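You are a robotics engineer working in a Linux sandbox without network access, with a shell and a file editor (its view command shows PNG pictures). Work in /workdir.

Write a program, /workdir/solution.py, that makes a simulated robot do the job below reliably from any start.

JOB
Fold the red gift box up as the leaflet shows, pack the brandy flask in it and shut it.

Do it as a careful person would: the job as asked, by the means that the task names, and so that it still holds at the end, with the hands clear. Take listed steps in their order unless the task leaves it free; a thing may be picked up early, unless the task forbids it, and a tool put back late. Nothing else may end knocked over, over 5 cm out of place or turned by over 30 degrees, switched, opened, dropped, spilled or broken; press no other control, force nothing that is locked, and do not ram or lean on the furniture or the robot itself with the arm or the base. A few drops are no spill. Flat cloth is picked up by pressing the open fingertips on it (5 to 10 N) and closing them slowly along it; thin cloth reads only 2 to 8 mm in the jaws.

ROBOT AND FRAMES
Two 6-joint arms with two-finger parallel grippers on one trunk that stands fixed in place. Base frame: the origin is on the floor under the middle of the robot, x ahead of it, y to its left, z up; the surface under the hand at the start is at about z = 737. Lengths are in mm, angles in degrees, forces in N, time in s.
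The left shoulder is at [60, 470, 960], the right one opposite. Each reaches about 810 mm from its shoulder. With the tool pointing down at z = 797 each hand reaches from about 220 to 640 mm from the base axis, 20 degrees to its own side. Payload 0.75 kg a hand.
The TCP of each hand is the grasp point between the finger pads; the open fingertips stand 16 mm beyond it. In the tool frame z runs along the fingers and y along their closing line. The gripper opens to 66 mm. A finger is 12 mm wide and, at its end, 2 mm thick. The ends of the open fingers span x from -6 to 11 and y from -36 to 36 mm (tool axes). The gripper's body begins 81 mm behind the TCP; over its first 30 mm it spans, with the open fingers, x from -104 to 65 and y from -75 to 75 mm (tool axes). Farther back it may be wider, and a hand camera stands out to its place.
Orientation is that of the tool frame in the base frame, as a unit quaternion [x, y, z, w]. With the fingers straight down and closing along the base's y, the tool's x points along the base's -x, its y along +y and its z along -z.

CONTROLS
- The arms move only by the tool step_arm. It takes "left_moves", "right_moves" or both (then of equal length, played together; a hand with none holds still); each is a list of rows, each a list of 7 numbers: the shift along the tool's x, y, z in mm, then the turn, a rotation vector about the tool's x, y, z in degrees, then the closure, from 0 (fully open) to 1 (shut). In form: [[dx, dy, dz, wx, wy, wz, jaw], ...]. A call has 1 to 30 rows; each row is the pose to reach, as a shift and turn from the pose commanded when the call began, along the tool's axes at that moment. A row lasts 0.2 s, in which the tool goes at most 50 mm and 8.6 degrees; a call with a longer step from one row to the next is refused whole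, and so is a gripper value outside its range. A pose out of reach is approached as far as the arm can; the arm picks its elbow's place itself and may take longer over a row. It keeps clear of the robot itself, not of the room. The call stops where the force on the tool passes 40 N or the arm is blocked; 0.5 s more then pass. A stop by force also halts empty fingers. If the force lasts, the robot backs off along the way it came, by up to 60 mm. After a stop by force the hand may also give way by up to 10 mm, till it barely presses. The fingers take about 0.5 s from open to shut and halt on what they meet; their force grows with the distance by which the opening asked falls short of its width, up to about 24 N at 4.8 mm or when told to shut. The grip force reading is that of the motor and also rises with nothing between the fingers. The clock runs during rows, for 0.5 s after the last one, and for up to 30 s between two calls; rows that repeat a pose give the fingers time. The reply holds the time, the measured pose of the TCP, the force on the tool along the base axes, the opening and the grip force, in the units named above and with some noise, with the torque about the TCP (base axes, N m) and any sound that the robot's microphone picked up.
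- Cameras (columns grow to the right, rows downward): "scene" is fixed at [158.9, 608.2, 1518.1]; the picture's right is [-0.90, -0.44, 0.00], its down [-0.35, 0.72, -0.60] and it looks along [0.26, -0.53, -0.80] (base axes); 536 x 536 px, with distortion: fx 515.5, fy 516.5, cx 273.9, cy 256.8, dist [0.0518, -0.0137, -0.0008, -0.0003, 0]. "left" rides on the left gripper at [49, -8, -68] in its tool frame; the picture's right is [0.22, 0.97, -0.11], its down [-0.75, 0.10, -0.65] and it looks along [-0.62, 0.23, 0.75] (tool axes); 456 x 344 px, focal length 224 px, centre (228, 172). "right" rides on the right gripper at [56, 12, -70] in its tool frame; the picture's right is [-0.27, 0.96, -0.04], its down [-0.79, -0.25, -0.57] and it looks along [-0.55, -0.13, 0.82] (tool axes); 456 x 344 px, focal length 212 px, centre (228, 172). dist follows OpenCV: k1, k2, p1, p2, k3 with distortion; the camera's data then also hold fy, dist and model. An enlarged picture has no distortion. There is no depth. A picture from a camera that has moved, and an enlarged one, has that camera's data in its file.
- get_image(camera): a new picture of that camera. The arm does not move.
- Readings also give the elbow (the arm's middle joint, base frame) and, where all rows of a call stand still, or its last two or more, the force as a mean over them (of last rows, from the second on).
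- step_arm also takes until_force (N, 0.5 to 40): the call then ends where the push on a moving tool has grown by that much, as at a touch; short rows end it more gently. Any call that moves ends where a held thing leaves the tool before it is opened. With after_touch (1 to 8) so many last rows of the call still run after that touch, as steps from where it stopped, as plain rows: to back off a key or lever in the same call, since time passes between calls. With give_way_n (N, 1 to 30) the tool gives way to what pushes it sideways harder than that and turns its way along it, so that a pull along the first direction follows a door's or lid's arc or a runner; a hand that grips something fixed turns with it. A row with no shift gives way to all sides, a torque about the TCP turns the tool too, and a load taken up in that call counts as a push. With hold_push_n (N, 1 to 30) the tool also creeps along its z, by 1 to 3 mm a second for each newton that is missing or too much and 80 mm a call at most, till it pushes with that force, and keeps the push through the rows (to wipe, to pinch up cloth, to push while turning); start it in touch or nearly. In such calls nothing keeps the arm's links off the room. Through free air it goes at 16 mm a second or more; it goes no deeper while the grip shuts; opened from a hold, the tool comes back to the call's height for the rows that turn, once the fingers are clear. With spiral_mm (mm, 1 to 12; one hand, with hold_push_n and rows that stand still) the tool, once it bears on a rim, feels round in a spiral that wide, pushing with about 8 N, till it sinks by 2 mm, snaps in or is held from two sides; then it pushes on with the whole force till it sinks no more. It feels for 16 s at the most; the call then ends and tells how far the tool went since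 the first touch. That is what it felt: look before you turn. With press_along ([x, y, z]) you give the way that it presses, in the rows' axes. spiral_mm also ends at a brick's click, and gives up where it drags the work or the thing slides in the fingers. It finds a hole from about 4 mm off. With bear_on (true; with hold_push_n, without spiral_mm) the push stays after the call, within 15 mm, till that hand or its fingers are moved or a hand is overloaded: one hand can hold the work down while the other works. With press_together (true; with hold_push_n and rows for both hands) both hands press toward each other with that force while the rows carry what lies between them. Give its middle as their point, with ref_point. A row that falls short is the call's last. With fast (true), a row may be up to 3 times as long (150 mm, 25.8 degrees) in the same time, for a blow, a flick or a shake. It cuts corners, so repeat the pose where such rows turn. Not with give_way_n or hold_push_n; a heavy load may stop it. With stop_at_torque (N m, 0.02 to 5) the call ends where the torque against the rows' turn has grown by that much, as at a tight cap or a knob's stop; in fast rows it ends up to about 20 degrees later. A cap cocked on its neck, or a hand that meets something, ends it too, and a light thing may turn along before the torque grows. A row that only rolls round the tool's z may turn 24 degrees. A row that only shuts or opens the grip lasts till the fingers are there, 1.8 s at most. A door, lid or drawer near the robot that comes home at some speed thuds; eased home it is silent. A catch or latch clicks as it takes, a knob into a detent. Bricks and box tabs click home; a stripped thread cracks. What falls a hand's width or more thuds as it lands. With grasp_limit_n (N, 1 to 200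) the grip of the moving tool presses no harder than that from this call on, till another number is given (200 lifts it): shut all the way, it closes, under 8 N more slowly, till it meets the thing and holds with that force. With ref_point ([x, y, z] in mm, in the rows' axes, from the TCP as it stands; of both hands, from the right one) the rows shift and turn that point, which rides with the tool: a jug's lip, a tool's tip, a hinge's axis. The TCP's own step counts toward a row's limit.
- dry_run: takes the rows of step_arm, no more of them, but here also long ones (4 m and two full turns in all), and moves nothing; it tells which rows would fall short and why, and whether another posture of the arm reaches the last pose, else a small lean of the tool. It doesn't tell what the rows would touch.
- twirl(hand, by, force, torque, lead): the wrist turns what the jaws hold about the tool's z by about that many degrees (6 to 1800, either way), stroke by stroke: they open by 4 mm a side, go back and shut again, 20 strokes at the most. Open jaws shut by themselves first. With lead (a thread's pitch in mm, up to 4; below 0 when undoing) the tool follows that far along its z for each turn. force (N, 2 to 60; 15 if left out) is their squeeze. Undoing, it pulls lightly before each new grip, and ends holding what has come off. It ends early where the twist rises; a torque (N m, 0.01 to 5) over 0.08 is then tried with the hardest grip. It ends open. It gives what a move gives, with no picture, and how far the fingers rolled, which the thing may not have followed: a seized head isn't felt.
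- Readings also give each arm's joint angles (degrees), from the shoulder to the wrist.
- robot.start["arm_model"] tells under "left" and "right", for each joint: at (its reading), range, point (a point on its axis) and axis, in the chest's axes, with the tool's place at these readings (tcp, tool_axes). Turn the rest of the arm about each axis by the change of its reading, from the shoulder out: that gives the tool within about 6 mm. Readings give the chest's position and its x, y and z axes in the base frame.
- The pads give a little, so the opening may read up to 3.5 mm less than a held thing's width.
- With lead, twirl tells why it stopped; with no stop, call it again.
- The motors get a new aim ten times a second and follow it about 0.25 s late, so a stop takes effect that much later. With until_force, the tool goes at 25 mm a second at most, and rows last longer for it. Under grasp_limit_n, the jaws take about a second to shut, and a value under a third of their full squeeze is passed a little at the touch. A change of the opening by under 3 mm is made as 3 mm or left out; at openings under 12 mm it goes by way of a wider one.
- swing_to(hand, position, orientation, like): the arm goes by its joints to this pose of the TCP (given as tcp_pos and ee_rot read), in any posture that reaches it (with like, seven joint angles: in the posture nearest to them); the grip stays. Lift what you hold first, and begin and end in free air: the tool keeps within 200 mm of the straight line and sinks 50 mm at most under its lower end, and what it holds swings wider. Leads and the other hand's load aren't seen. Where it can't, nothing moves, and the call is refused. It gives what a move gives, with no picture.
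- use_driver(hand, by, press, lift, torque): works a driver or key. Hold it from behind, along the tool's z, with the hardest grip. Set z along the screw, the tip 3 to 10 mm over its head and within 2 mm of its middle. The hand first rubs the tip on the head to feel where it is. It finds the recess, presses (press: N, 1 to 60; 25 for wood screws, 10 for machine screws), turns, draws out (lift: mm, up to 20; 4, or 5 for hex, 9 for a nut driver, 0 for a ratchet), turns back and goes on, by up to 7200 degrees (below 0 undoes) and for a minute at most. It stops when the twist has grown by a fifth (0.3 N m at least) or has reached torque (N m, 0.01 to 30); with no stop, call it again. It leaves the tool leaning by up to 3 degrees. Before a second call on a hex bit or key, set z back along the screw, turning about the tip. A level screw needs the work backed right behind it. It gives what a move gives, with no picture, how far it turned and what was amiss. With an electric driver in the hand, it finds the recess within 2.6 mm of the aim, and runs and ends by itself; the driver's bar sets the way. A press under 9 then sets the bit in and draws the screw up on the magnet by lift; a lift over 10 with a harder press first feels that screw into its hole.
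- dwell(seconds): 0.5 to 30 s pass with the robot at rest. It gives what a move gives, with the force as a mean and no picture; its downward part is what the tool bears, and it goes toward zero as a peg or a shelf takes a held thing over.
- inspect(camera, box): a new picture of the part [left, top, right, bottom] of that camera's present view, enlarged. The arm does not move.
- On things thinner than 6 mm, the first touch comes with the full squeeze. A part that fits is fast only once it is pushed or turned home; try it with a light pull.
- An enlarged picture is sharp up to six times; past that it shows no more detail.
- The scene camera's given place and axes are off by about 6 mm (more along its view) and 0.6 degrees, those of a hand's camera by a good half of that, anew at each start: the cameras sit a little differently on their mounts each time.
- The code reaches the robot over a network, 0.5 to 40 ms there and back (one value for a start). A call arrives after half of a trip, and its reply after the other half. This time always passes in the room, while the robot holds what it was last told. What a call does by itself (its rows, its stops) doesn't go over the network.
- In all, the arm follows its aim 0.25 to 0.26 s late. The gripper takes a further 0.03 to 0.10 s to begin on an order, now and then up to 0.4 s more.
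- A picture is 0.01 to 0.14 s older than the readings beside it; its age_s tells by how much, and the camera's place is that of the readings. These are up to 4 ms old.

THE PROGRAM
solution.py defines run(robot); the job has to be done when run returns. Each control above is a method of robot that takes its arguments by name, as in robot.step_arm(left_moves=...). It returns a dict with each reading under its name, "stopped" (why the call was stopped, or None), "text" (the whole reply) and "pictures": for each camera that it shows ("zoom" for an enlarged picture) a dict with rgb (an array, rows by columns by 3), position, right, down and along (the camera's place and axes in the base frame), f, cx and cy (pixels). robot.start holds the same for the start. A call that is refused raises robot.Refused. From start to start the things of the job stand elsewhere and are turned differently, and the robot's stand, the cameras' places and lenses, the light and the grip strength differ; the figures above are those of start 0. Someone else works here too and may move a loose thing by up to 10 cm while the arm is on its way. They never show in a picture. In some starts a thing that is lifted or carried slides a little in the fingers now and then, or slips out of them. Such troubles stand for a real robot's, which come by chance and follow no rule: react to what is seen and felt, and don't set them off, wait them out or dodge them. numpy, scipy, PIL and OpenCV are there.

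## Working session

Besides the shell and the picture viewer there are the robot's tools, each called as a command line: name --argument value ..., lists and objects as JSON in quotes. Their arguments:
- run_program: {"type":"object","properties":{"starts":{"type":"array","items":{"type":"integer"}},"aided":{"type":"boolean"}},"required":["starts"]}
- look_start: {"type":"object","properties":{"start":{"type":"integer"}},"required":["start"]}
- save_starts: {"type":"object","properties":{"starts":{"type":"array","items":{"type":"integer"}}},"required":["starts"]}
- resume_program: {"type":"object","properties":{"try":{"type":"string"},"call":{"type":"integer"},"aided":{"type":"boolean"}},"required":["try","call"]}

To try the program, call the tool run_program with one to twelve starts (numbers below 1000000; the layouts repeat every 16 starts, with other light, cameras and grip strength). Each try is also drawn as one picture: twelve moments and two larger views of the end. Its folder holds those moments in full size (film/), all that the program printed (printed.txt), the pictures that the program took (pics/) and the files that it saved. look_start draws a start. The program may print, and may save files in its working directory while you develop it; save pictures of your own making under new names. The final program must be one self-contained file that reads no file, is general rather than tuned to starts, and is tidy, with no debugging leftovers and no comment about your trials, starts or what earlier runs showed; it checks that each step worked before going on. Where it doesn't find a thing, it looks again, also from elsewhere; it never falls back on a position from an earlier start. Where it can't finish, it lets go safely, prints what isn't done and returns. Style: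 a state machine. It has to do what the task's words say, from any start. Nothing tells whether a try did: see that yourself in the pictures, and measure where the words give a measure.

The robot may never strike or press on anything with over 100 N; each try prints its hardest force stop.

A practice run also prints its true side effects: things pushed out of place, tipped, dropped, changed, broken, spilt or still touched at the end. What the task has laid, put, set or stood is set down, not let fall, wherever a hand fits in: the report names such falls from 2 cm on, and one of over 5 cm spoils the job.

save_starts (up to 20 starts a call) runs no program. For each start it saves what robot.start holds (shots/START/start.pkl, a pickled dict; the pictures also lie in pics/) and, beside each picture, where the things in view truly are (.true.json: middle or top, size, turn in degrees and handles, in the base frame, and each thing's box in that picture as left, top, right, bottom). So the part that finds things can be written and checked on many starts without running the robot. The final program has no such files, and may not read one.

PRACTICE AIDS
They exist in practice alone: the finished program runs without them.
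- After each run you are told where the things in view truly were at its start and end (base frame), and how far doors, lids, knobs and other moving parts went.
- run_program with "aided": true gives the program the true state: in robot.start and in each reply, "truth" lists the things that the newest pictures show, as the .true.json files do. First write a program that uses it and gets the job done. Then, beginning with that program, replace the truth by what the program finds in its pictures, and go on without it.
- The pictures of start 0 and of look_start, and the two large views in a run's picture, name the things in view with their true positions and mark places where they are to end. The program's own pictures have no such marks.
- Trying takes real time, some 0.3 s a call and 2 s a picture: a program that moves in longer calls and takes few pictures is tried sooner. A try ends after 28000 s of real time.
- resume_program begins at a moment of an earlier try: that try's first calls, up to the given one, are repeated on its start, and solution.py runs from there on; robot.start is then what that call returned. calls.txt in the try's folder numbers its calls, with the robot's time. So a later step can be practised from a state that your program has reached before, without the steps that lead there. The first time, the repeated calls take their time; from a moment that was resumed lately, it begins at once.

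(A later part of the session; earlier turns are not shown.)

```bash
cd /workdir && cat src/f_fold.py
```

```text
# ---------------------------------------------------------------- folding

GRIP_X = 25.          # where along the side flaps the hands take the blank
STEEP = 18.           # the tilt at which a fingertip meets a flat flap's edge at its very bottom
SET_TIME = 6.         # how long a crease is held so that it keeps its fold


def lower_finger(axes, gap):
    """From the lower fingertip to the point between the fingertips."""
    return axes[:, 1] * np.sign(axes[2, 1]) * gap / 2


def raised(way, height):
    return way._replace(tip=way.tip + UP * height)


def backed(way, distance):
    return way._replace(tip=way.tip - way.axes[:, 2] * distance)


def between(first, second, like):
    """The point, axes and gap that put the two fingertips at these places, with axes near the given ones."""
    across = (second - first) / norm(second - first) * np.sign((second - first) @ like[:, 1])
    flat = np.cross(across, like[:, 2])
    flat /= norm(flat)
    return (first + second) / 2, np.column_stack([flat, across, np.cross(flat, across)]), min(norm(second - first), OPEN)


def from_side(tilt):
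    """The tool pointing in from its own side, with one finger over the other."""
    return tool(-90, tilt, 90)


class Folder(Looker):
    """The hands' work on the card, told for the left hand and mirrored for the right one."""

    def go(self, hand, ways, step=10):
        self.rig.go(hand, [self.box.way(hand, *way) for way in ways], step)

    def go_both(self, ways, step=10):
        self.rig.move(step, **{hand: [self.box.way(hand, *way) for way in ways] for hand in HANDS})

    def ready(self, hand, axes, gap, point=(0, 230, 130)):
        self.rig.travel(**{hand: self.box.way(hand, point, axes, gap)})

    def withdraw(self, hand, *shifts, gap=None):
        """Stop pushing, then back away by each shift in turn."""
        aim = self.rig.aim(hand)
        tips = self.rig.now(hand).tip + np.cumsum([(0, 0, 0), *shifts], 0) @ self.box.side_axes(hand).T
        self.rig.go(hand, [Way(tip, aim.axes, aim.gap if gap is None else gap) for tip in tips], 15)

    def lower_tip(self, hand):
        now = self.rig.now(hand)
        return self.box.local(hand, now.tip - lower_finger(now.axes, now.gap))

    def pinch(self, hand, *gaps):
        self.rig.grip(hand, *gaps, 0, 0)
        if not .7 < self.rig.gap(hand) < 9:
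            raise Trouble(f'the card is not flat between the fingers of the {hand} hand')

    def press_down(self, hand, spot):
        """Pin the flat blank with both fingertips, braced against the other hand."""
        self.rig.travel(**{hand: backed(raised(spot, 50), 70)})
        self.rig.go(hand, [raised(spot, 11)], 15)
        self.rig.go(hand, [spot._replace(push=self.box.side_axes(hand) @ push) for push in ((0, 0, 0), (0, 0, -15), (0, -4, -15))], 4)

    def spatula(self, reach, height, tilt=55, inward=0., upward=0.):
        """The open hand with its lower fingertip `reach` beyond the crease of the flat inner wall."""
        l, _, h = self.box.halves
        axes = from_side(tilt)
        return [GRIP_X, l + h + 4 + reach, height] + lower_finger(axes, OPEN), axes, OPEN, (0, -inward, upward)

    def flap_grip(self, angle, gap=0., lift=0.):
        """The hand on the inner wall of a side flap that is bent up by the angle."""
        l, _, h = self.box.halves
        axes = from_side(90 - angle)
        point = [GRIP_X, l + (h + 4) * cos(angle / 5) + 16 * cos(angle),
                 CARD / 2 + (h + 4) * sin(angle / 5) + 16 * sin(angle) + lift]
        return point + lower_finger(axes, max(gap - CARD, 0)), axes, gap

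    def rolled_grip(self, roll, height):
        l, _, h = self.box.halves
        return (GRIP_X, l + h + 20, height), ry(roll) @ from_side(90), 0

    def touch_flap(self, hand):
        """Set the lower fingertip on the table and slide it up to the side flap's edge; tell the table's height."""
        edge = self.box.size[2]
        self.go(hand, [self.spatula(edge + 11, 8, STEEP)], 12)
        self.rig.settle(hand)
        self.go(hand, [self.spatula(edge + 9, 1, STEEP, 0, -down) for down in (0, 5)], 3)
        table = self.lower_tip(hand)[2]
        self.go(hand, [self.spatula(edge + beyond, 1, STEEP, inward, -down) for beyond, inward, down in ((7, 0, 2), (1, 2, 2), (0, 4, 5))], 3)
        return table

    def scoop(self, hand):
        """Bend a flat side flap up by its edge until it keeps enough of a set for the lower finger to slide under it."""
        l, _, edge = self.box.halves

        def arc(angle, along, across=0., radius=edge):
            return self.spatula(radius * cos(angle), 2 + radius * sin(angle), STEEP,
                                along * cos(angle) + across * sin(angle), across * cos(angle) - along * sin(angle))

        for bend in (34, 42, 50, 50, None):
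            table = self.touch_flap(hand)
            self.go(hand, [self.spatula(edge - tilt / 50, 2, tilt, 6, -5) for tilt in np.linspace(STEEP, 50, 13)], 3)
            _, y, z = self.lower_tip(hand)
            if y < l + 2 * edge - 2 and z < table + 2.8:
                return
            self.go(hand, [self.spatula(edge + 4, 6, 40)], 6)
            if bend:
                self.touch_flap(hand)
                self.go(hand, [arc(a, 7, min(2, a / 8)) for a in np.linspace(0, bend, 9)] + [arc(bend, 7, 2)] * 8, 4)
                self.go(hand, [arc(bend, 0), arc(bend, 0, 0, edge + 10)], 6)
        raise Trouble(f'the {hand} hand did not get under the side flap')

    def pinch_flap(self, hand):
        edge = self.box.size[2]
        point, axes, gap, _ = self.spatula(edge + 10, 100)
        self.ready(hand, axes, gap, point)
        self.scoop(hand)
        self.go(hand, [self.spatula(edge - 12, 4.5), self.spatula(18, 7, 52), self.flap_grip(42, OPEN)], 4)
        self.go(hand, [self.flap_grip(42, gap) for gap in (50, 35, 20, 8, 0)])
        self.pinch(hand)

    def flap_release(self):
        edge = self.box.size[2]
        return ([self.flap_grip(42, gap) for gap in (12, 25, 40, 55, OPEN)]
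                + [self.spatula(25, 5, 48), self.spatula(edge + 15, 5, 48), self.spatula(edge + 25, 80, 48)])

    def slide_blank(self, hand, places):
        self.rig.go(hand, [place.way(hand, *self.flap_grip(42, lift=6)) for place in places], 12)
        self.box = places[-1]
        self.go(hand, [self.flap_grip(42)] + self.flap_release())

    def roll_blank(self):
        """With a side flap in each hand, roll the blank so that the table folds its long walls."""
        def roll(*stages):
            self.go_both([self.rolled_grip(*stage) for stage in stages], 12)

        self.go_both([self.flap_grip(42 * (1 - t), lift=100 * t) for t in np.linspace(.1, 1, 10)], 12)
        roll((0, 100), (-20, 100), (-45, 100), (-60, 88), (-70, 82), (-80, 76))
        self.rig.wait(SET_TIME)
        roll((-75, 110), (-45, 110), (0, 100), (30, 118), (60, 118), (90, 118), (120, 118), (150, 100), (180, 92))
        self.rig.wait(SET_TIME + 2)

    def lay_blank(self, place):
        """Roll the blank back from wherever it is, lay it at the place and let it go."""
        axes = self.rig.now('left').axes @ from_side(90).T
        roll = wrap(atan2(axes[0, 2], axes[0, 0]) - 50) + 50
        stages = [stage for stage in ((150, 100), (120, 118), (60, 118)) if stage[0] < roll] + [(0, 100)]
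        self.go_both([self.rolled_grip(*stage) for stage in stages], 12)
        self.box = place
        self.go_both([self.flap_grip(42 * (1 - t), lift=100 * t) for t in np.linspace(1, 0, 11)], 12)
        self.go_both(self.flap_release())

    def wall_grip(self, angle, height, press=0.):
        """The hand shut on the front wall, which stands at the angle."""
        l, w, _ = self.box.halves
        lean = ry(angle - 90)
        return [-w, l - 54, 0] + lean @ [0, 0, height], lean @ tool(-90, 30, 180), 0, (0, 0, -press)

    def take_front_wall(self, hand, place):
        """Pinch the front wall, set it upright and draw the box by it to the place."""
        h, angle = self.box.size[2], np.clip(self.box.angles['front'], 40, 90)
        point, axes, _, _ = self.wall_grip(max(angle, 85), 4 + (h - 32) * sin(angle))
        point = point + [-.35 * h * cos(angle), 0, 0]
        self.ready(hand, axes, OPEN, point + [0, 130, 130])
        self.go(hand, [(point + [0, 30, 75], axes, OPEN), (point + [-10, 0, 35], axes, OPEN), (point, axes, OPEN)], 15)
        self.rig.grip(hand, 55, 45, 35, 25, 15, 0, 0)
        height = self.lower_tip(hand)[2] + 3
        upright = self.wall_grip(90, height)
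        self.go(hand, [upright], 5)
        if self.rig.gap(hand) > 4:
            self.go(hand, [self.wall_grip(95, height - 3, 6), self.wall_grip(115, height - 1, 8), upright], 3)
        self.pinch(hand)
        self.box = place.folded({'front': 90})
        self.go(hand, [upright], 6)

    def leave_front_wall(self, hand, gap):
        self.withdraw(hand)
        self.rig.grip(hand, 12, 20, gap, gap)
        self.withdraw(hand, (0, gap / 2, 50), (-25, 100, 70))

    def wipe_ear(self, hand, end):
        """Fold the front (end -1) or back (end 1) ear far in, so that it springs back to a right angle."""
        l, w, _ = self.box.halves
        axes = tool(-97 if end < 0 else -73, 50, 90)

        def at(angle, push=0., away=(0, 0, 0)):
            point = np.add([w - 32 * sin(angle) + 7 * cos(angle), l - 3.1 + 32 * cos(angle) + 3 * sin(angle), 16], away)
            return point * [end, 1, 1], axes, 0, (-end * push * cos(angle), -push * sin(angle), 0)

        overhang = 6 + 36 * cos(self.box.angles['front' if end < 0 else 'back'])
        self.ready(hand, axes, 0)
        self.go(hand, [at(-22, 0, (overhang, 50, 40)), at(-22, 0, (overhang, 0, 0))], 15)
        self.go(hand, [at(a, 1.2) for a in np.linspace(-10, 145 if end < 0 else 160, 17)], 6)
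        self.rig.wait(SET_TIME)
        self.go(hand, [at(a) for a in range(150, 59, -15)] + [at(60, 0, (0, 70, 70))], 8)

    def on_lid(self, lid, point):
        """A point given as (behind the lid, Y, from the lid's hinge), with the lid at that angle."""
        _, w, h = self.box.halves
        return [w, 0, h + CARD / 2] + ry(-lid) @ point

    def on_tuck(self, lid, tuck, point):
        return self.on_lid(lid, [0, 0, self.box.size[1] - 2.7] + ry(-tuck) @ point)

    def tuck_grip(self, lid, tuck, gap=0., push=0., out=0.):
        axes = ry(-lid - tuck) @ tool(-90, 65, 0)
        point = self.on_tuck(lid, tuck, [0, self.box.halves[0] - 34, 22])
        return point - out * axes[:, 2], axes, gap, ry(-lid) @ [push, 0, 0]

    def fold_tuck(self, hand):
        """Take the tuck by its corner, bend the lid back out of the flask's way and roll the tuck over."""
        start = self.box.angles['lid'], self.box.angles['tuck']
        point, axes, gap, _ = self.tuck_grip(*start, 45, out=100)
        self.ready(hand, axes, gap, point)
        self.go(hand, [self.tuck_grip(*start, gap)])
        self.pinch(hand, 30, 15)
        self.go(hand, [self.tuck_grip(*angles, push=3.5) for angles in np.linspace(start, (-60, 72), 7)[1:]]
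                + [self.tuck_grip(-60, a, push=4) for a in (90, 107, 124)], 6)
        self.rig.wait(SET_TIME)
        self.go(hand, [self.tuck_grip(-60, 100, push=2), self.tuck_grip(-50, 80, push=1), self.tuck_grip(-35, 72)], 6)
        self.rig.grip(hand, 12, 16, 16)
        self.go(hand, [self.tuck_grip(-35, 72, 16, out=100)])

    def twist_wing(self, hand):
        """Pinch a wing and turn it round its crease, which puts no load on the lid's hinge."""
        l, lid = self.box.halves[0], self.box.angles['lid']

        def at(angle, gap=0., out=0.):
            axes = ry(-lid) @ rz(angle) @ tool(-90, 56, 180)
            return self.on_lid(lid, [0, l - 10.8, 52] + rz(angle) @ [0, 19, 0]) - out * axes[:, 2], axes, gap

        start = self.box.angles[hand + ' wing']
        point, axes, gap = at(0, 40, 100)
        self.ready(hand, axes, gap, point)
        self.go(hand, [at(start, 40, 60), at(start, 40)])
        self.pinch(hand, 30, 15)
        self.go(hand, [at(a) for a in np.linspace(start, 104, 14)])
        self.rig.wait(SET_TIME)
        self.go(hand, [at(a) for a in (90, 75, 58)])
        self.rig.grip(hand, 12, 16, 16)
        self.go(hand, [at(58, 16, 60), at(30, 16, 60), at(0, 16, 60)])

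    def wing_guides(self, lid, out=0., inward=0.):
        """Both hands on the wings.  The left hand's spare finger is behind the lid, the right one's on the tuck."""
        l, w, h = self.box.halves
        behind, above = ry(-lid) @ tool(-120, 70, 0), ry(-lid) @ tool(-90, 56, 90) @ ry(.3 * lid)
        fork = self.on_lid(lid, [-9, l - 20 + out, 1.4 * w - lid / 8])
        prong = self.on_lid(lid, [7 - .6 * h, l - 31, 2 * w - 21 + lid / 20]) - 1.3 * out * above[:, 2]
        return {'left': self.box.way('left', fork, behind, 28, ry(-lid) @ [0, -inward, 0]),
                'right': self.box.way('right', prong, above, 50, ry(-lid) @ [0, -inward, -inward])}

    def tip_lid(self, step, *stages):
        self.rig.move(step, **{hand: [self.wing_guides(*stage)[hand] for stage in stages] for hand in HANDS})
        self.rig.settle(*HANDS)

    def guide_wings(self):
        """Press both wings in and tip the lid forward until they are between the side walls; the box may slide meanwhile."""
        start = min(self.box.angles['lid'], 20)
        self.rig.travel(**self.wing_guides(start, 85))
        self.tip_lid(10, (start, 35))
        self.glance()
        self.tip_lid(3, (start, 20), (start + 2, 10, .8), (start + 6, 0, 1.6))
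        for lid in (-5, 20, 38, 54):
            if lid > start + 10:
                self.glance({'lid': max(lid - 22, start), 'left wing': 100, 'right wing': 100})
                self.tip_lid(3, *((a, 0, 1.6) for a in np.linspace(max(lid - 22, start), lid, 4)[1:]))
        self.glance({'lid': 54})

    def set_lid(self):
        """With one fingertip on the left wall, bend the lid on until it stays far enough forward to keep the wings in."""
        l, w, h = self.box.halves

        def planted(lid):
            lower = np.r_[self.on_lid(62, [-21, l - 8, 1.4 * w - 7])[:2], h + 6]
            upper = self.on_lid(lid, [3, l - 25, 1.4 * w - 7])
            return self.box.way('left', *between(lower, upper, ry(-60) @ tool(-120, 70, 0)), (0, 0, -7))

        self.rig.move(3, left=[planted(64), planted(70), planted(77)],
                      right=[self.wing_guides(56, out)['right'] for out in (10, 24, 45)])
        self.withdraw('right', (0, 40, 30))
        self.rig.settle('left')
        self.rig.wait(SET_TIME)
        self.withdraw('left', (10, 8, 20), (5, 70, 50))

    def back_up(self, hand):
        """Stand the closed fingers behind the middle of the back wall, so that the box cannot slide away."""
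        l, w, _ = self.box.halves
        axes = tool(-115, 49, 90)
        spot = np.array([w + 1, 15, 2])
        self.ready(hand, axes, 0, spot + [28, l + 50, 70])
        self.go(hand, [(spot + [18, 10, 14], axes, 0)], 15)
        self.rig.settle(hand)
        self.go(hand, [(spot + [8, 0, 5], axes, 0), (spot + [0, 0, 3], axes, 0), (spot, axes, 0, (0, 0, -9))], 3)

    def lid_fork(self, front, rear, push):
        """The hand over the lid, given by its two fingertips."""
        across = rear - front
        axes = ry(-atan2(across[2], across[0])) @ tool(-90, 15, 180)
        return (front + rear) / 2 + [0, -10, 0] - 6 * axes[:, 0], axes, norm(across), push

    def astride(self, lid, along=0., down=0., out=0., depth=1.):
        """One fingertip on the tuck and one on the lid, pushing along the lid and down on it."""
        _, width, h = self.box.size
        tips = self.on_tuck(lid, 116, [1.5, 0, depth * (h - 20)]), self.on_lid(lid, [2.5, 0, width + 24 - 1.35 * h])
        return self.lid_fork(*(tips + ry(-lid) @ [out / 10, 0, out]), ry(-lid) @ [-down, 0, -along])

    def insert_tuck(self, hand):
        """Slide the fork over the fold between lid and tuck, and carry it down until the tuck is behind the front wall."""
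        start, astride = self.box.angles['lid'], self.astride
        self.go(hand, [astride(start, out=60)], 15)
        self.rig.settle(hand)
        self.go(hand, [astride(start, out=24), astride(start, 3, out=16), astride(start, 4.5)], 3)
        for lid in (58, 64, 70, 76):
            self.rig.settle(hand)
            self.go(hand, [astride(lid - 5, 4, 2.2), astride(lid, 4, 2.2)], 5)
        self.go(hand, [astride(76, 0, 2.2), astride(78, 0, 2.2, depth=.25)], 2)

    def press_lid(self, hand):
        def pressing(lid, push, above=0.):
            rear = self.on_lid(lid, [2.5 + above, 0, self.box.size[1] - self.box.size[2] + 16.3])
            return self.lid_fork(rear + [-50, 0, 4], rear, (0, 0, -push))

        if self.lower_tip(hand)[2] > 120:
            self.go(hand, [pressing(80, 0, 45)])
        self.go(hand, [pressing(80, 3)], 3)
        self.go(hand, [pressing(90, 5), pressing(90, 9)], 3)
        self.rig.wait(SET_TIME)
        self.withdraw(hand, (-5, 10, 40), (0, 120, 60))

    def fork(self, inner, outer, push=(0, 0)):
        """The hand over a side wall, leaning away from the lid, given by its fingertips as (beyond the wall, height)."""
        l, w, _ = self.box.halves
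        inner, outer = np.array(inner, float), np.array(outer, float)
        across, middle = outer - inner, (outer + inner) / 2
        tilt = atan2(-across[1], across[0])
        axes = ry(-29 + .62 * tilt) @ tool(-90, tilt, 90)
        return (45 - w - tilt / 6, l + middle[0], middle[1]), axes, norm(across), (0, *push)

    def spade(self, y, z, push=(0, 0), gap=OPEN, tilt=55):
        """The hand at a side flap, given by its lower fingertip as (beyond the wall, height)."""
        axes = tool(-90 + min(10, z / 3), tilt, 90)
        return [-18, self.box.halves[0] + y, z] + lower_finger(axes, gap), axes, gap, (0, *push)

    def under_side(self, angle, radius, tilt=55):
        return self.spade(radius * cos(angle) + 2 * sin(angle), 2 + radius * sin(angle),
                          (-2.7 * sin(angle), 2.7 * cos(angle)), OPEN, tilt)

    def kink_side(self, hand):
        """Stand the side flap up, then fold it like a knee so that the crease at the wall's top keeps a deep set."""
        h, at = self.box.size[2], self.spade

        def edge(y, z, push):
            return at(y * h - 17, z * h - 2, push, 40)

        point, axes, gap, _ = at(2 * h + 20, 90)
        self.ready(hand, axes, gap, point)
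        self.go(hand, [at(2 * h + 16, 14)], 15)
        self.go(hand, [at(2 * h + 10, 3), at(2 * h, 3), at(2 * h - 12, 7, (0, 2)), at(38, 7, (0, 2))]
                + [self.under_side(a, 32) for a in (15, 30, 45, 60)], 5)
        self.go(hand, [at(18, h + 5, (-2, 0)), at(0, h + 28, (-2, 0)), at(-30, h + 22, (-2, -1)), at(-h, h + 14, (-1, -2)),
                       edge(-1.04, 1.3, (-1, -2)), edge(-.45, 1.38, (0, -2.5)), edge(0, 1.33, (.5, -3)),
                       edge(.33, 1, (1, -4)), edge(.27, .78, (1.5, -5))], 5)
        self.rig.wait(SET_TIME)
        self.go(hand, [edge(.2, 1.3, (0, 0)), at(0, 2 * h), at(h + 16, 2 * h)], 8)

    def raise_side(self, hand):
        """Come down with the kinked flap between the jaws and lift it, so that its end passes high over the ears."""
        h = self.box.size[2]
        point, axes, gap, _ = self.spade(h + 16, 2 * h, tilt=45)
        self.ready(hand, axes, gap, point)
        self.go(hand, [self.spade(h + 12, 24, tilt=42)], 8)
        self.go(hand, [self.spade(h + 8, 8, tilt=42), self.spade(h - 10, 8, tilt=42)]
                + [self.under_side(a, h - 14, min(55, 40 + a / 4)) for a in (15, 30, 45, 60, 75)]
                + [self.spade(3, h - 10, (-2.5, 0)), self.fork((-30, h + 36), (3, h - 10), (-2.5, 0))], 4)

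    def straddle_side(self, hand):
        """Come down over a side wall that stands but is not latched."""
        h = self.box.size[2]
        point, axes, gap, _ = self.fork((-35, h + 16), (11, h - 10))
        self.ready(hand, axes, gap, np.add(point, (-10, 50, 80)))
        self.go(hand, [(point, axes, gap)])

    def roll_side(self, hand):
        """Roll the inner wall over the ears, the outer finger keeping the outer wall upright."""
        h = self.box.size[2]
        self.go(hand, [self.fork((-33, h + 12), (3, h - 10), (-2, 0))], 5)
        self.go(hand, [self.fork((-33, h + 2), (5, h - 14), (0, -2)), self.fork((-33, h - 15), (5, h - 25), (1, -3)),
                       self.fork((-30, h - 31), (5, h - 33), (1, -3))], 5)

    def latch_side(self, hand):
        """Knead the double wall until its tab drops into the slot."""
        h = self.box.size[2]

        def clamp(sway=0., press=0.):
            return self.fork((sway - 3.01, h - 33), (sway - 3, h - 33), (0, -press))

        self.rig.grip(hand, 30, 24, 18, *[12] * 10, 0, 0, 0)
        self.go(hand, [clamp(0, 3)], 3)
        if self.rig.gap(hand) > 28:
            raise Trouble(f'the {hand} inner wall did not roll over')
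        for _ in range(8):
            self.rig.grip(hand, 12, 12, 16, 16, 20, 20, 26, 26, 0, 0, 0, 0)
            self.go(hand, [clamp(sway, 20) for sway in (8, -8, 8, -8, 0)] + [clamp()], 5)
            if 'click' in self.rig.heard:
                break
        self.rig.grip(hand, 12, 12, 16, 16, 20, 20, 30, 30)
        self.withdraw(hand, (-15, 0, 50), (-10, 30, 30))

    def press_home(self, hand):
        l, _, h = self.box.halves
        axes = ry(-8) @ tool(-90, 3, 0)
        self.ready(hand, axes, 40, (-20, l + 70, h + 90))
        self.go(hand, [((-8, l - 6, h + 15), axes, 40)], 15)
        self.rig.settle(hand)
        self.go(hand, [((-8, l - 6, h + 5), axes, 40), ((-8, l - 6, h + 5), axes, 40, (0, 0, -21))], 4)
        self.withdraw(hand, (0, 0, 25), (-10, 70, 60))
```

```bash
cd /workdir && cat src/b_model.py src/c_motion.py
```

```text
# ---------------------------------------------------------------- the box

CARD = 3.
USUAL_SIZE = (185., 102., 50.)
Panel = namedtuple('Panel', 'parent hinge outward outline')


@lru_cache(16)
def cut_net(length, width, height):
    """The panels of the flat blank, parents first, with outlines in the box frame."""
    l, w = length / 2, width / 2
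    wall_end, ear, wall_top = l - 3.1, w - 4.2, w + height
    outer, top, inner = l + height, l + height + 6.7, l + 2 * height + 4
    lid, lid_end, wing, tuck_end = width - 2.7, l - 10.8, height - 9.8, l - 15.8
    tuck = wall_top + lid + height - 6
    ear_outline = [(w + 3.8, wall_end), (w + 3.8, wall_end + ear - 3.5), (w + 7.8, wall_end + ear),
                   (w + .63 * height, wall_end + ear), (wall_top - 3.4, wall_end + ear / 2),
                   (wall_top - 1.8, wall_end)]
    wing_shape = ((0, 0), (.012, .16), (.047, .35), (.11, .51), (.195, .68), (.42, 1), (.755, 1))
    wing_outline = [(wall_top + 3.3 + a * lid, lid_end + b * wing) for a, b in wing_shape]
    wing_outline.append((wall_top + lid - 6.5, lid_end))
    tuck_outline = [(wall_top + lid, tuck_end)]
    tuck_outline += [(tuck - 22 + 22 * sin(a), tuck_end - 22 + 22 * cos(a)) for a in (0, 30, 60, 90)]
    front_outline = [(11 - wall_top, 2), (7.5 - wall_top, 8), (-wall_top, 11.5), (-wall_top, wall_end),
                     (-w, wall_end)]

    def whole(half):
        return half + [(x, -y) for x, y in half[::-1]]

    net = {'base': Panel(None, None, None, whole([(-w, l), (w, l)])),
           'front': Panel('base', (-w, 0), (-1, 0), whole(front_outline)),
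           'back': Panel('base', (w, 0), (1, 0), whole([(w, wall_end), (wall_top, wall_end)])),
           'lid': Panel('back', (wall_top, 0), (1, 0), whole([(wall_top, lid_end), (wall_top + lid, lid_end)])),
           'tuck': Panel('lid', (wall_top + lid, 0), (1, 0), whole(tuck_outline))}
    for hand, s in SIDE.items():
        for name, parent, hinge, outline in (
                ('front ear', 'front', wall_end, [(-x, y) for x, y in ear_outline]),
                ('back ear', 'back', wall_end, ear_outline),
                ('wing', 'lid', lid_end, wing_outline),
                ('outer', 'base', l, [(w, l), (w + 1.6, l + 6), (w + 1.6, outer), (-w - 1.6, outer),
                                      (-w - 1.6, l + 6), (-w, l)]),
                ('top', hand + ' outer', outer, [(w - 2.4, outer), (w - 2.4, top), (2.4 - w, top), (2.4 - w, outer)]),
                ('inner', hand + ' top', top, [(w - 2.4, top), (w - 5.8, inner), (5.8 - w, inner), (2.4 - w, top)])):
            net[f'{hand} {name}'] = Panel(parent, (0, s * hinge), (0, s), [(x, s * y) for x, y in outline])
    return net


def fold_net(net, angles):
    """For each panel, the turn and shift that take its flat outline to its folded place."""
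    places = {}
    for name, panel in net.items():
        if panel.parent is None:
            places[name] = np.eye(3), UP * CARD / 2
            continue
        axes, shift = places[panel.parent]
        angle = angles[name]
        fold = ry(-angle * panel.outward[0]) if panel.outward[0] else rx(angle * panel.outward[1])
        hinge = np.array([*panel.hinge, 0.])
        places[name] = axes @ fold, shift + axes @ (hinge - fold @ hinge)
    return places


@lru_cache(16)
def net_bounds(*size):
    """For each panel, the lines that bound it: inside is where (x, y, 1) times each of them is negative."""
    net = cut_net(*size)
    lines = np.tile([0., 0., -1.], (len(net), 10, 1))
    for panel_lines, panel in zip(lines, net.values()):
        hull = ConvexHull(panel.outline).equations
        panel_lines[:len(hull)] = hull
    return lines


def on_blank(size, x, y):
    points = np.stack([x, y, np.ones_like(x)], -1)
    return np.any([(points @ lines.T).max(-1) <= 0 for lines in net_bounds(*size)], 0)


@lru_cache(16)
def net_rim(*size):
    """Points all round each flat panel: its number, the point, the outward direction and whether the card is cut there."""
    rows = []
    for number, (panel, usual) in enumerate(zip(cut_net(*size).values(), cut_net(*USUAL_SIZE).values())):
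        corners = np.array(panel.outline)
        sides = np.roll(corners, -1, 0) - corners
        winding = np.sign(np.sum(corners[:, 0] * sides[:, 1] - corners[:, 1] * sides[:, 0]))
        for corner, side, count in zip(corners, sides, norm(np.roll(usual.outline, -1, 0) - usual.outline) // 7):
            outward = winding * side[::-1] * [1, -1] / norm(side)
            rows += [(number, *(corner + side * (i + .5) / count), 0, *outward, 0) for i in range(int(count))]
    numbers, points, outward = np.split(np.array(rows), [1, 4], 1)
    return np.int32(numbers[:, 0]), points, outward, ~on_blank(size, *(points + outward).T[:2])


CREASES = tuple(cut_net(*USUAL_SIZE))[1:]
Rim = namedtuple('Rim', 'panels points outward normals cut')
Way = namedtuple('Way', 'tip axes gap push', defaults=(np.zeros(3),))


class Box:
    """What is believed about the box: its place, its size and the angle of each crease."""

    def __init__(self, origin, yaw, size, angles=()):
        self.origin = np.array(origin, float)
        self.yaw = float(yaw)
        self.size = np.array(size, float)
        self.angles = dict.fromkeys(CREASES, 0.) | dict(angles)

    def moved(self, x, y, yaw):
        return Box([x, y, self.origin[2]], yaw, self.size, self.angles)

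    def folded(self, angles):
        return Box(self.origin, self.yaw, self.size, self.angles | dict(angles))

    @property
    def halves(self):
        """Half the length, half the width and the height."""
        return self.size * [.5, .5, 1]

    def flap_lift(self, hand):
        """How high the end of a side flap stands off the table."""
        outer, top, inner = (self.angles[f'{hand} {crease}'] for crease in ('outer', 'top', 'inner'))
        return self.size[2] * (sin(outer) + sin(outer + top + inner))

    def places(self):
        """The axes and the origin of each folded panel in the base frame."""
        axes, shifts = zip(*fold_net(cut_net(*self.size), self.angles).values())
        return rz(self.yaw) @ np.array(axes), self.origin + np.array(shifts) @ rz(self.yaw).T

    def rim(self):
        panels, points, outward, cut = net_rim(*self.size)
        axes, shifts = (part[panels] for part in self.places())
        return Rim(panels, np.einsum('nij,nj->ni', axes, points) + shifts,
                   np.einsum('nij,nj->ni', axes, outward), axes[:, :, 2], cut)

    def hits(self, eye, points, own):
        """How far from the eye the ray to each point first meets a panel other than its own."""
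        axes, shifts = self.places()
        starts = (eye - shifts)[:, None] @ axes
        rays = (points - eye) / norm(points - eye)[:, None] @ axes
        lengths = -starts[..., 2] / (rays[..., 2] + 1e-9)
        spots = starts + rays * lengths[..., None] + UP
        met = ((spots @ net_bounds(*self.size).transpose(0, 2, 1)).max(2) < 0) & (lengths > 0)
        return np.where(met & (np.arange(len(axes))[:, None] != own), lengths, np.inf).min(0)

    def side_axes(self, hand):
        """The box's axes, mirrored so that Y points to that hand's side."""
        return rz(self.yaw) * [1, SIDE[hand], 1]

    def way(self, hand, point, axes, gap, push=(0, 0, 0)):
        """A waypoint from the terms of the left hand, mirrored for the right one."""
        side = self.side_axes(hand)
        return Way(self.origin + side @ point, side @ axes * [1, SIDE[hand], 1], gap, side @ push)

    def local(self, hand, point):
        return (point - self.origin) @ self.side_axes(hand)


# ---------------------------------------------------------------- moving

def blend(start, goal, t):
    """The waypoint a share t of the way from one to another."""
    return Way(start.tip + (goal.tip - start.tip) * t, start.axes @ turn(turn_between(start.axes, goal.axes) * t),
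               start.gap + (goal.gap - start.gap) * t, start.push + (goal.push - start.push) * t)


class Arm:
    """One arm: the errors of its joint readings and the state of its soft servos."""

    def __init__(self, hand):
        self.hand = hand
        self.offsets = np.zeros(6)
        self.shift = np.zeros(3)
        self.target = None
        self.commanded = None
        self.heading = np.zeros(6)
        self.trim = np.zeros(6)
        self.push = np.zeros(3)
        self.gap = OPEN
        self.loaded = False
        self.adrift = False

    def pose(self, q):
        """Where the fingertips truly are at these joint readings."""
        tcp, axes = forward(self.hand, q + self.offsets)
        return tcp + axes @ TCP_TO_TIP + self.shift, axes

    def solve(self, tip, axes):
        q = inverse(self.hand, tip - axes @ TCP_TO_TIP - self.shift, axes)
        if q is None or (q - self.offsets < JOINT_MIN).any() or (q - self.offsets > JOINT_MAX).any():
            raise Trouble(f'the {self.hand} hand cannot reach {np.round(tip)}')
        return q - self.offsets

    def ease(self, *ways):
        """How far a run of poses keeps from the arm's limits and the robot's frame; below zero it is to be avoided."""
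        margins, joints = [], []
        for way in ways:
            q = inverse(self.hand, way.tip - way.axes @ TCP_TO_TIP - self.shift, way.axes)
            if q is None:
                return -100.
            stretch = norm(way.tip - way.axes[:, 2] * (WRIST_TO_TCP + TCP_TO_TIP[2]) - shoulder(self.hand))
            joints.append(q - self.offsets)
            margins += [*(joints[-1] - JOINT_MIN - 5), *(JOINT_MAX - joints[-1] - 3), (540 - stretch) / 3,
                        beam_distance(hand_points(*way[:3])) - 12]
        return min(margins) if np.abs(np.diff(joints, axis=0)).max(initial=0) < 150 else -100.

    def lead(self, previous, q, push):
        """The command that brings the joints to q and pushes, despite sag and friction."""
        self.heading = np.clip(self.heading + (q - previous) / .12, -1, 1)
        load = np.degrees(jacobian(self.hand, q + self.offsets).T @ push / 1000 / SERVO_STIFFNESS)
        return q - sag(self.hand, q) + SERVO_FRICTION * self.heading + self.trim + load


class Rig:
    """Moves both arms along waypoints."""

    def __init__(self, robot):
        self.robot = robot
        self.reading = robot.start
        self.arms = {hand: Arm(hand) for hand in HANDS}
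        self.heard = ''

    def call(self, name, **arguments):
        try:
            reply = getattr(self.robot, name)(**arguments)
        except self.robot.Refused as refusal:
            raise Trouble(f'{name} was refused: {refusal}') from refusal
        self.reading = {**self.reading, **reply}
        self.heard += reply.get('text', '')
        return reply

    def joints(self, hand):
        return read_joints(hand, self.reading)

    def gap(self, hand):
        return self.reading[hand + '_finger_gap']

    def now(self, hand):
        return Way(*self.arms[hand].pose(self.joints(hand)), self.gap(hand))

    def aim(self, hand):
        arm = self.arms[hand]
        return Way(*arm.pose(arm.target), arm.gap, arm.push)

    def bulk(self, hand):
        """Clouds of points whose hulls enclose the arm; the last ten are the fingers."""
        joints = chain(hand, self.joints(hand) + self.arms[hand].offsets)[2][1:4, None] + 30 * BLOCK_GRID
        return [np.vstack(joints[:2]), np.vstack(joints[1:]), *hand_points(*self.now(hand)[:3]).reshape(-1, len(BLOCK_GRID), 3)]

    def wait(self, seconds):
        self.call('dwell', seconds=seconds)

    def swing(self, hand, q):
        """Go by the joints; afterwards the commanded pose is known exactly."""
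        tcp, axes = forward(hand, q)
        self.call('swing_to', hand=hand, position=tcp.tolist(),
                  orientation=Rotation.from_matrix(axes).as_quat().tolist(),
                  like=np.insert(q * joint_signs(hand), 2, 0).tolist())
        arm = self.arms[hand]
        arm.commanded, arm.target, arm.push, arm.adrift = q, self.joints(hand), np.zeros(3), False

    def play(self, paths):
        """Run equally long lists of (joints, gap, push), one for each moving hand."""
        commands = {hand: [] for hand in paths}
        previous = {hand: self.joints(hand) for hand in paths}
        last = {hand: self.arms[hand].commanded for hand in paths}
        for steps in zip(*paths.values()):
            goals, parts = {}, 1
            for hand, (q, gap, push) in zip(paths, steps):
                goals[hand] = self.arms[hand].lead(previous[hand], q, push), gap
                previous[hand] = q
                a, b = forward(hand, last[hand]), forward(hand, goals[hand][0])
                parts = max(parts, 1 + int(max(norm(a[0] - b[0]) / 45, norm(turn_between(a[1], b[1])) / 7.8)))
            for hand, (goal, gap) in goals.items():
                commands[hand] += [(q, gap) for q in np.linspace(last[hand], goal, parts + 1)[1:]]
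                last[hand] = goal
        self.send(commands)
        for hand, path in paths.items():
            self.arms[hand].target, _, self.arms[hand].push = path[-1]

    def send(self, commands, **options):
        """Send lists of (joints, gap) in as many calls as it takes."""
        while any(commands.values()):
            done = self.step({hand: rows[:30] for hand, rows in commands.items()}, options)
            commands = {hand: rows[done:] for hand, rows in commands.items()}

    def step(self, commands, options):
        """Make one call and tell how many rows it got through."""
        moves = {}
        for hand, rows in commands.items():
            start, start_axes = forward(hand, self.arms[hand].commanded)
            moves[hand + '_moves'] = []
            for q, gap in rows:
                tcp, axes = forward(hand, q)
                row = np.r_[(tcp - start) @ start_axes, turn_between(start_axes, axes), np.clip(1 - gap / OPEN, 0, 1)]
                moves[hand + '_moves'].append(row.tolist())
        reply = self.call('step_arm', **moves, **options)
        early = re.search(r'(?:stopped in|out of reach.*?) row (\d+)', f"{reply['stopped']} {reply['text']}")
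        done = min(int(early[1]), len(rows)) if early else len(rows)
        for hand, rows in commands.items():
            self.arms[hand].commanded, self.arms[hand].gap = rows[done - 1]
        if reply['stopped']:
            self.recover(reply['stopped'], any(self.arms[hand].loaded for hand in commands))
        elif early:
            self.give_up('a pose was out of reach', commands)
        return done

    def give_up(self, reason, hands):
        for hand in hands:
            arm = self.arms[hand]
            arm.target, arm.push, arm.adrift = self.joints(hand), np.zeros(3), True
        raise Trouble(reason)

    def recover(self, stop, loaded):
        """A stop leaves both arms commanded to stay where they are; a flap sliding off the fingers is no reason for one."""
        wanted = {hand: arm.commanded for hand, arm in self.arms.items()}
        for hand, arm in self.arms.items():
            arm.commanded, arm.adrift = self.joints(hand) - sag(hand, self.joints(hand)), True
        if loaded or 'left the tool' not in stop:
            self.give_up(stop, HANDS)
        self.send({hand: [(q, arm.gap) for q in np.linspace(arm.commanded, wanted[hand], 5)[1:]]
                   for hand, arm in self.arms.items()})

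    def move(self, step, **ways):
        """Go straight from waypoint to waypoint, at most `step` mm a row; the hands keep in time."""
        paths = {hand: [] for hand in ways}
        here = {hand: self.aim(hand) for hand in ways}
        for goals in zip(*ways.values()):
            goals = dict(zip(ways, goals))
            turns = {hand: turn_between(here[hand].axes, goals[hand].axes) for hand in ways}
            rows = 1 + int(max(max(norm(goal.tip - here[hand].tip) / step, norm(turns[hand]) / 6,
                                   norm(goal.push - here[hand].push) / 2) for hand, goal in goals.items()) - 1e-6)
            for hand, goal in goals.items():
                for t in np.arange(1, rows + 1) / rows:
                    way = blend(here[hand], goal, t)
                    paths[hand].append((self.arms[hand].solve(way.tip, way.axes), way.gap, way.push))
            here = goals
        self.play(paths)

    def go(self, hand, ways, step=10):
        self.move(step, **{hand: ways})

    def grip(self, hand, *gaps, **options):
        """Work the fingers with the arm at rest."""
        self.send({hand: [(self.arms[hand].commanded, gap) for gap in gaps]}, **options)

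    def travel(self, **goals):
        """Go through free air, evenly in the joints."""
        for hand in goals:
            if self.arms[hand].adrift:
                self.swing(hand, self.arms[hand].commanded)
        ends = {hand: self.arms[hand].solve(goal.tip, goal.axes) for hand, goal in goals.items()}
        rows = 2 + int(max(np.max(np.abs(q - self.arms[hand].target) / [4, 4, 4, 7, 7, 7]) for hand, q in ends.items()))
        for hand in goals:
            self.arms[hand].trim = np.zeros(6)
        self.play({hand: [(q, goals[hand].gap, np.zeros(3)) for q in np.linspace(self.arms[hand].target, end, rows)[1:]]
                   for hand, end in ends.items()})

    def settle(self, *hands):
        """Take out what is left between the targets and the readings."""
        arms = {hand: self.arms[hand] for hand in hands}
        for attempt in range(3):
            if all(norm(self.now(hand).tip - self.aim(hand).tip) < 1.2 for hand in hands):
                break
            for hand, arm in arms.items():
                arm.trim = np.clip(arm.trim + .7 * (attempt > 0) * (arm.target - self.joints(hand)), -1.5, 1.5)
            self.play({hand: [(arm.target, arm.gap, arm.push)] for hand, arm in arms.items()})
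```

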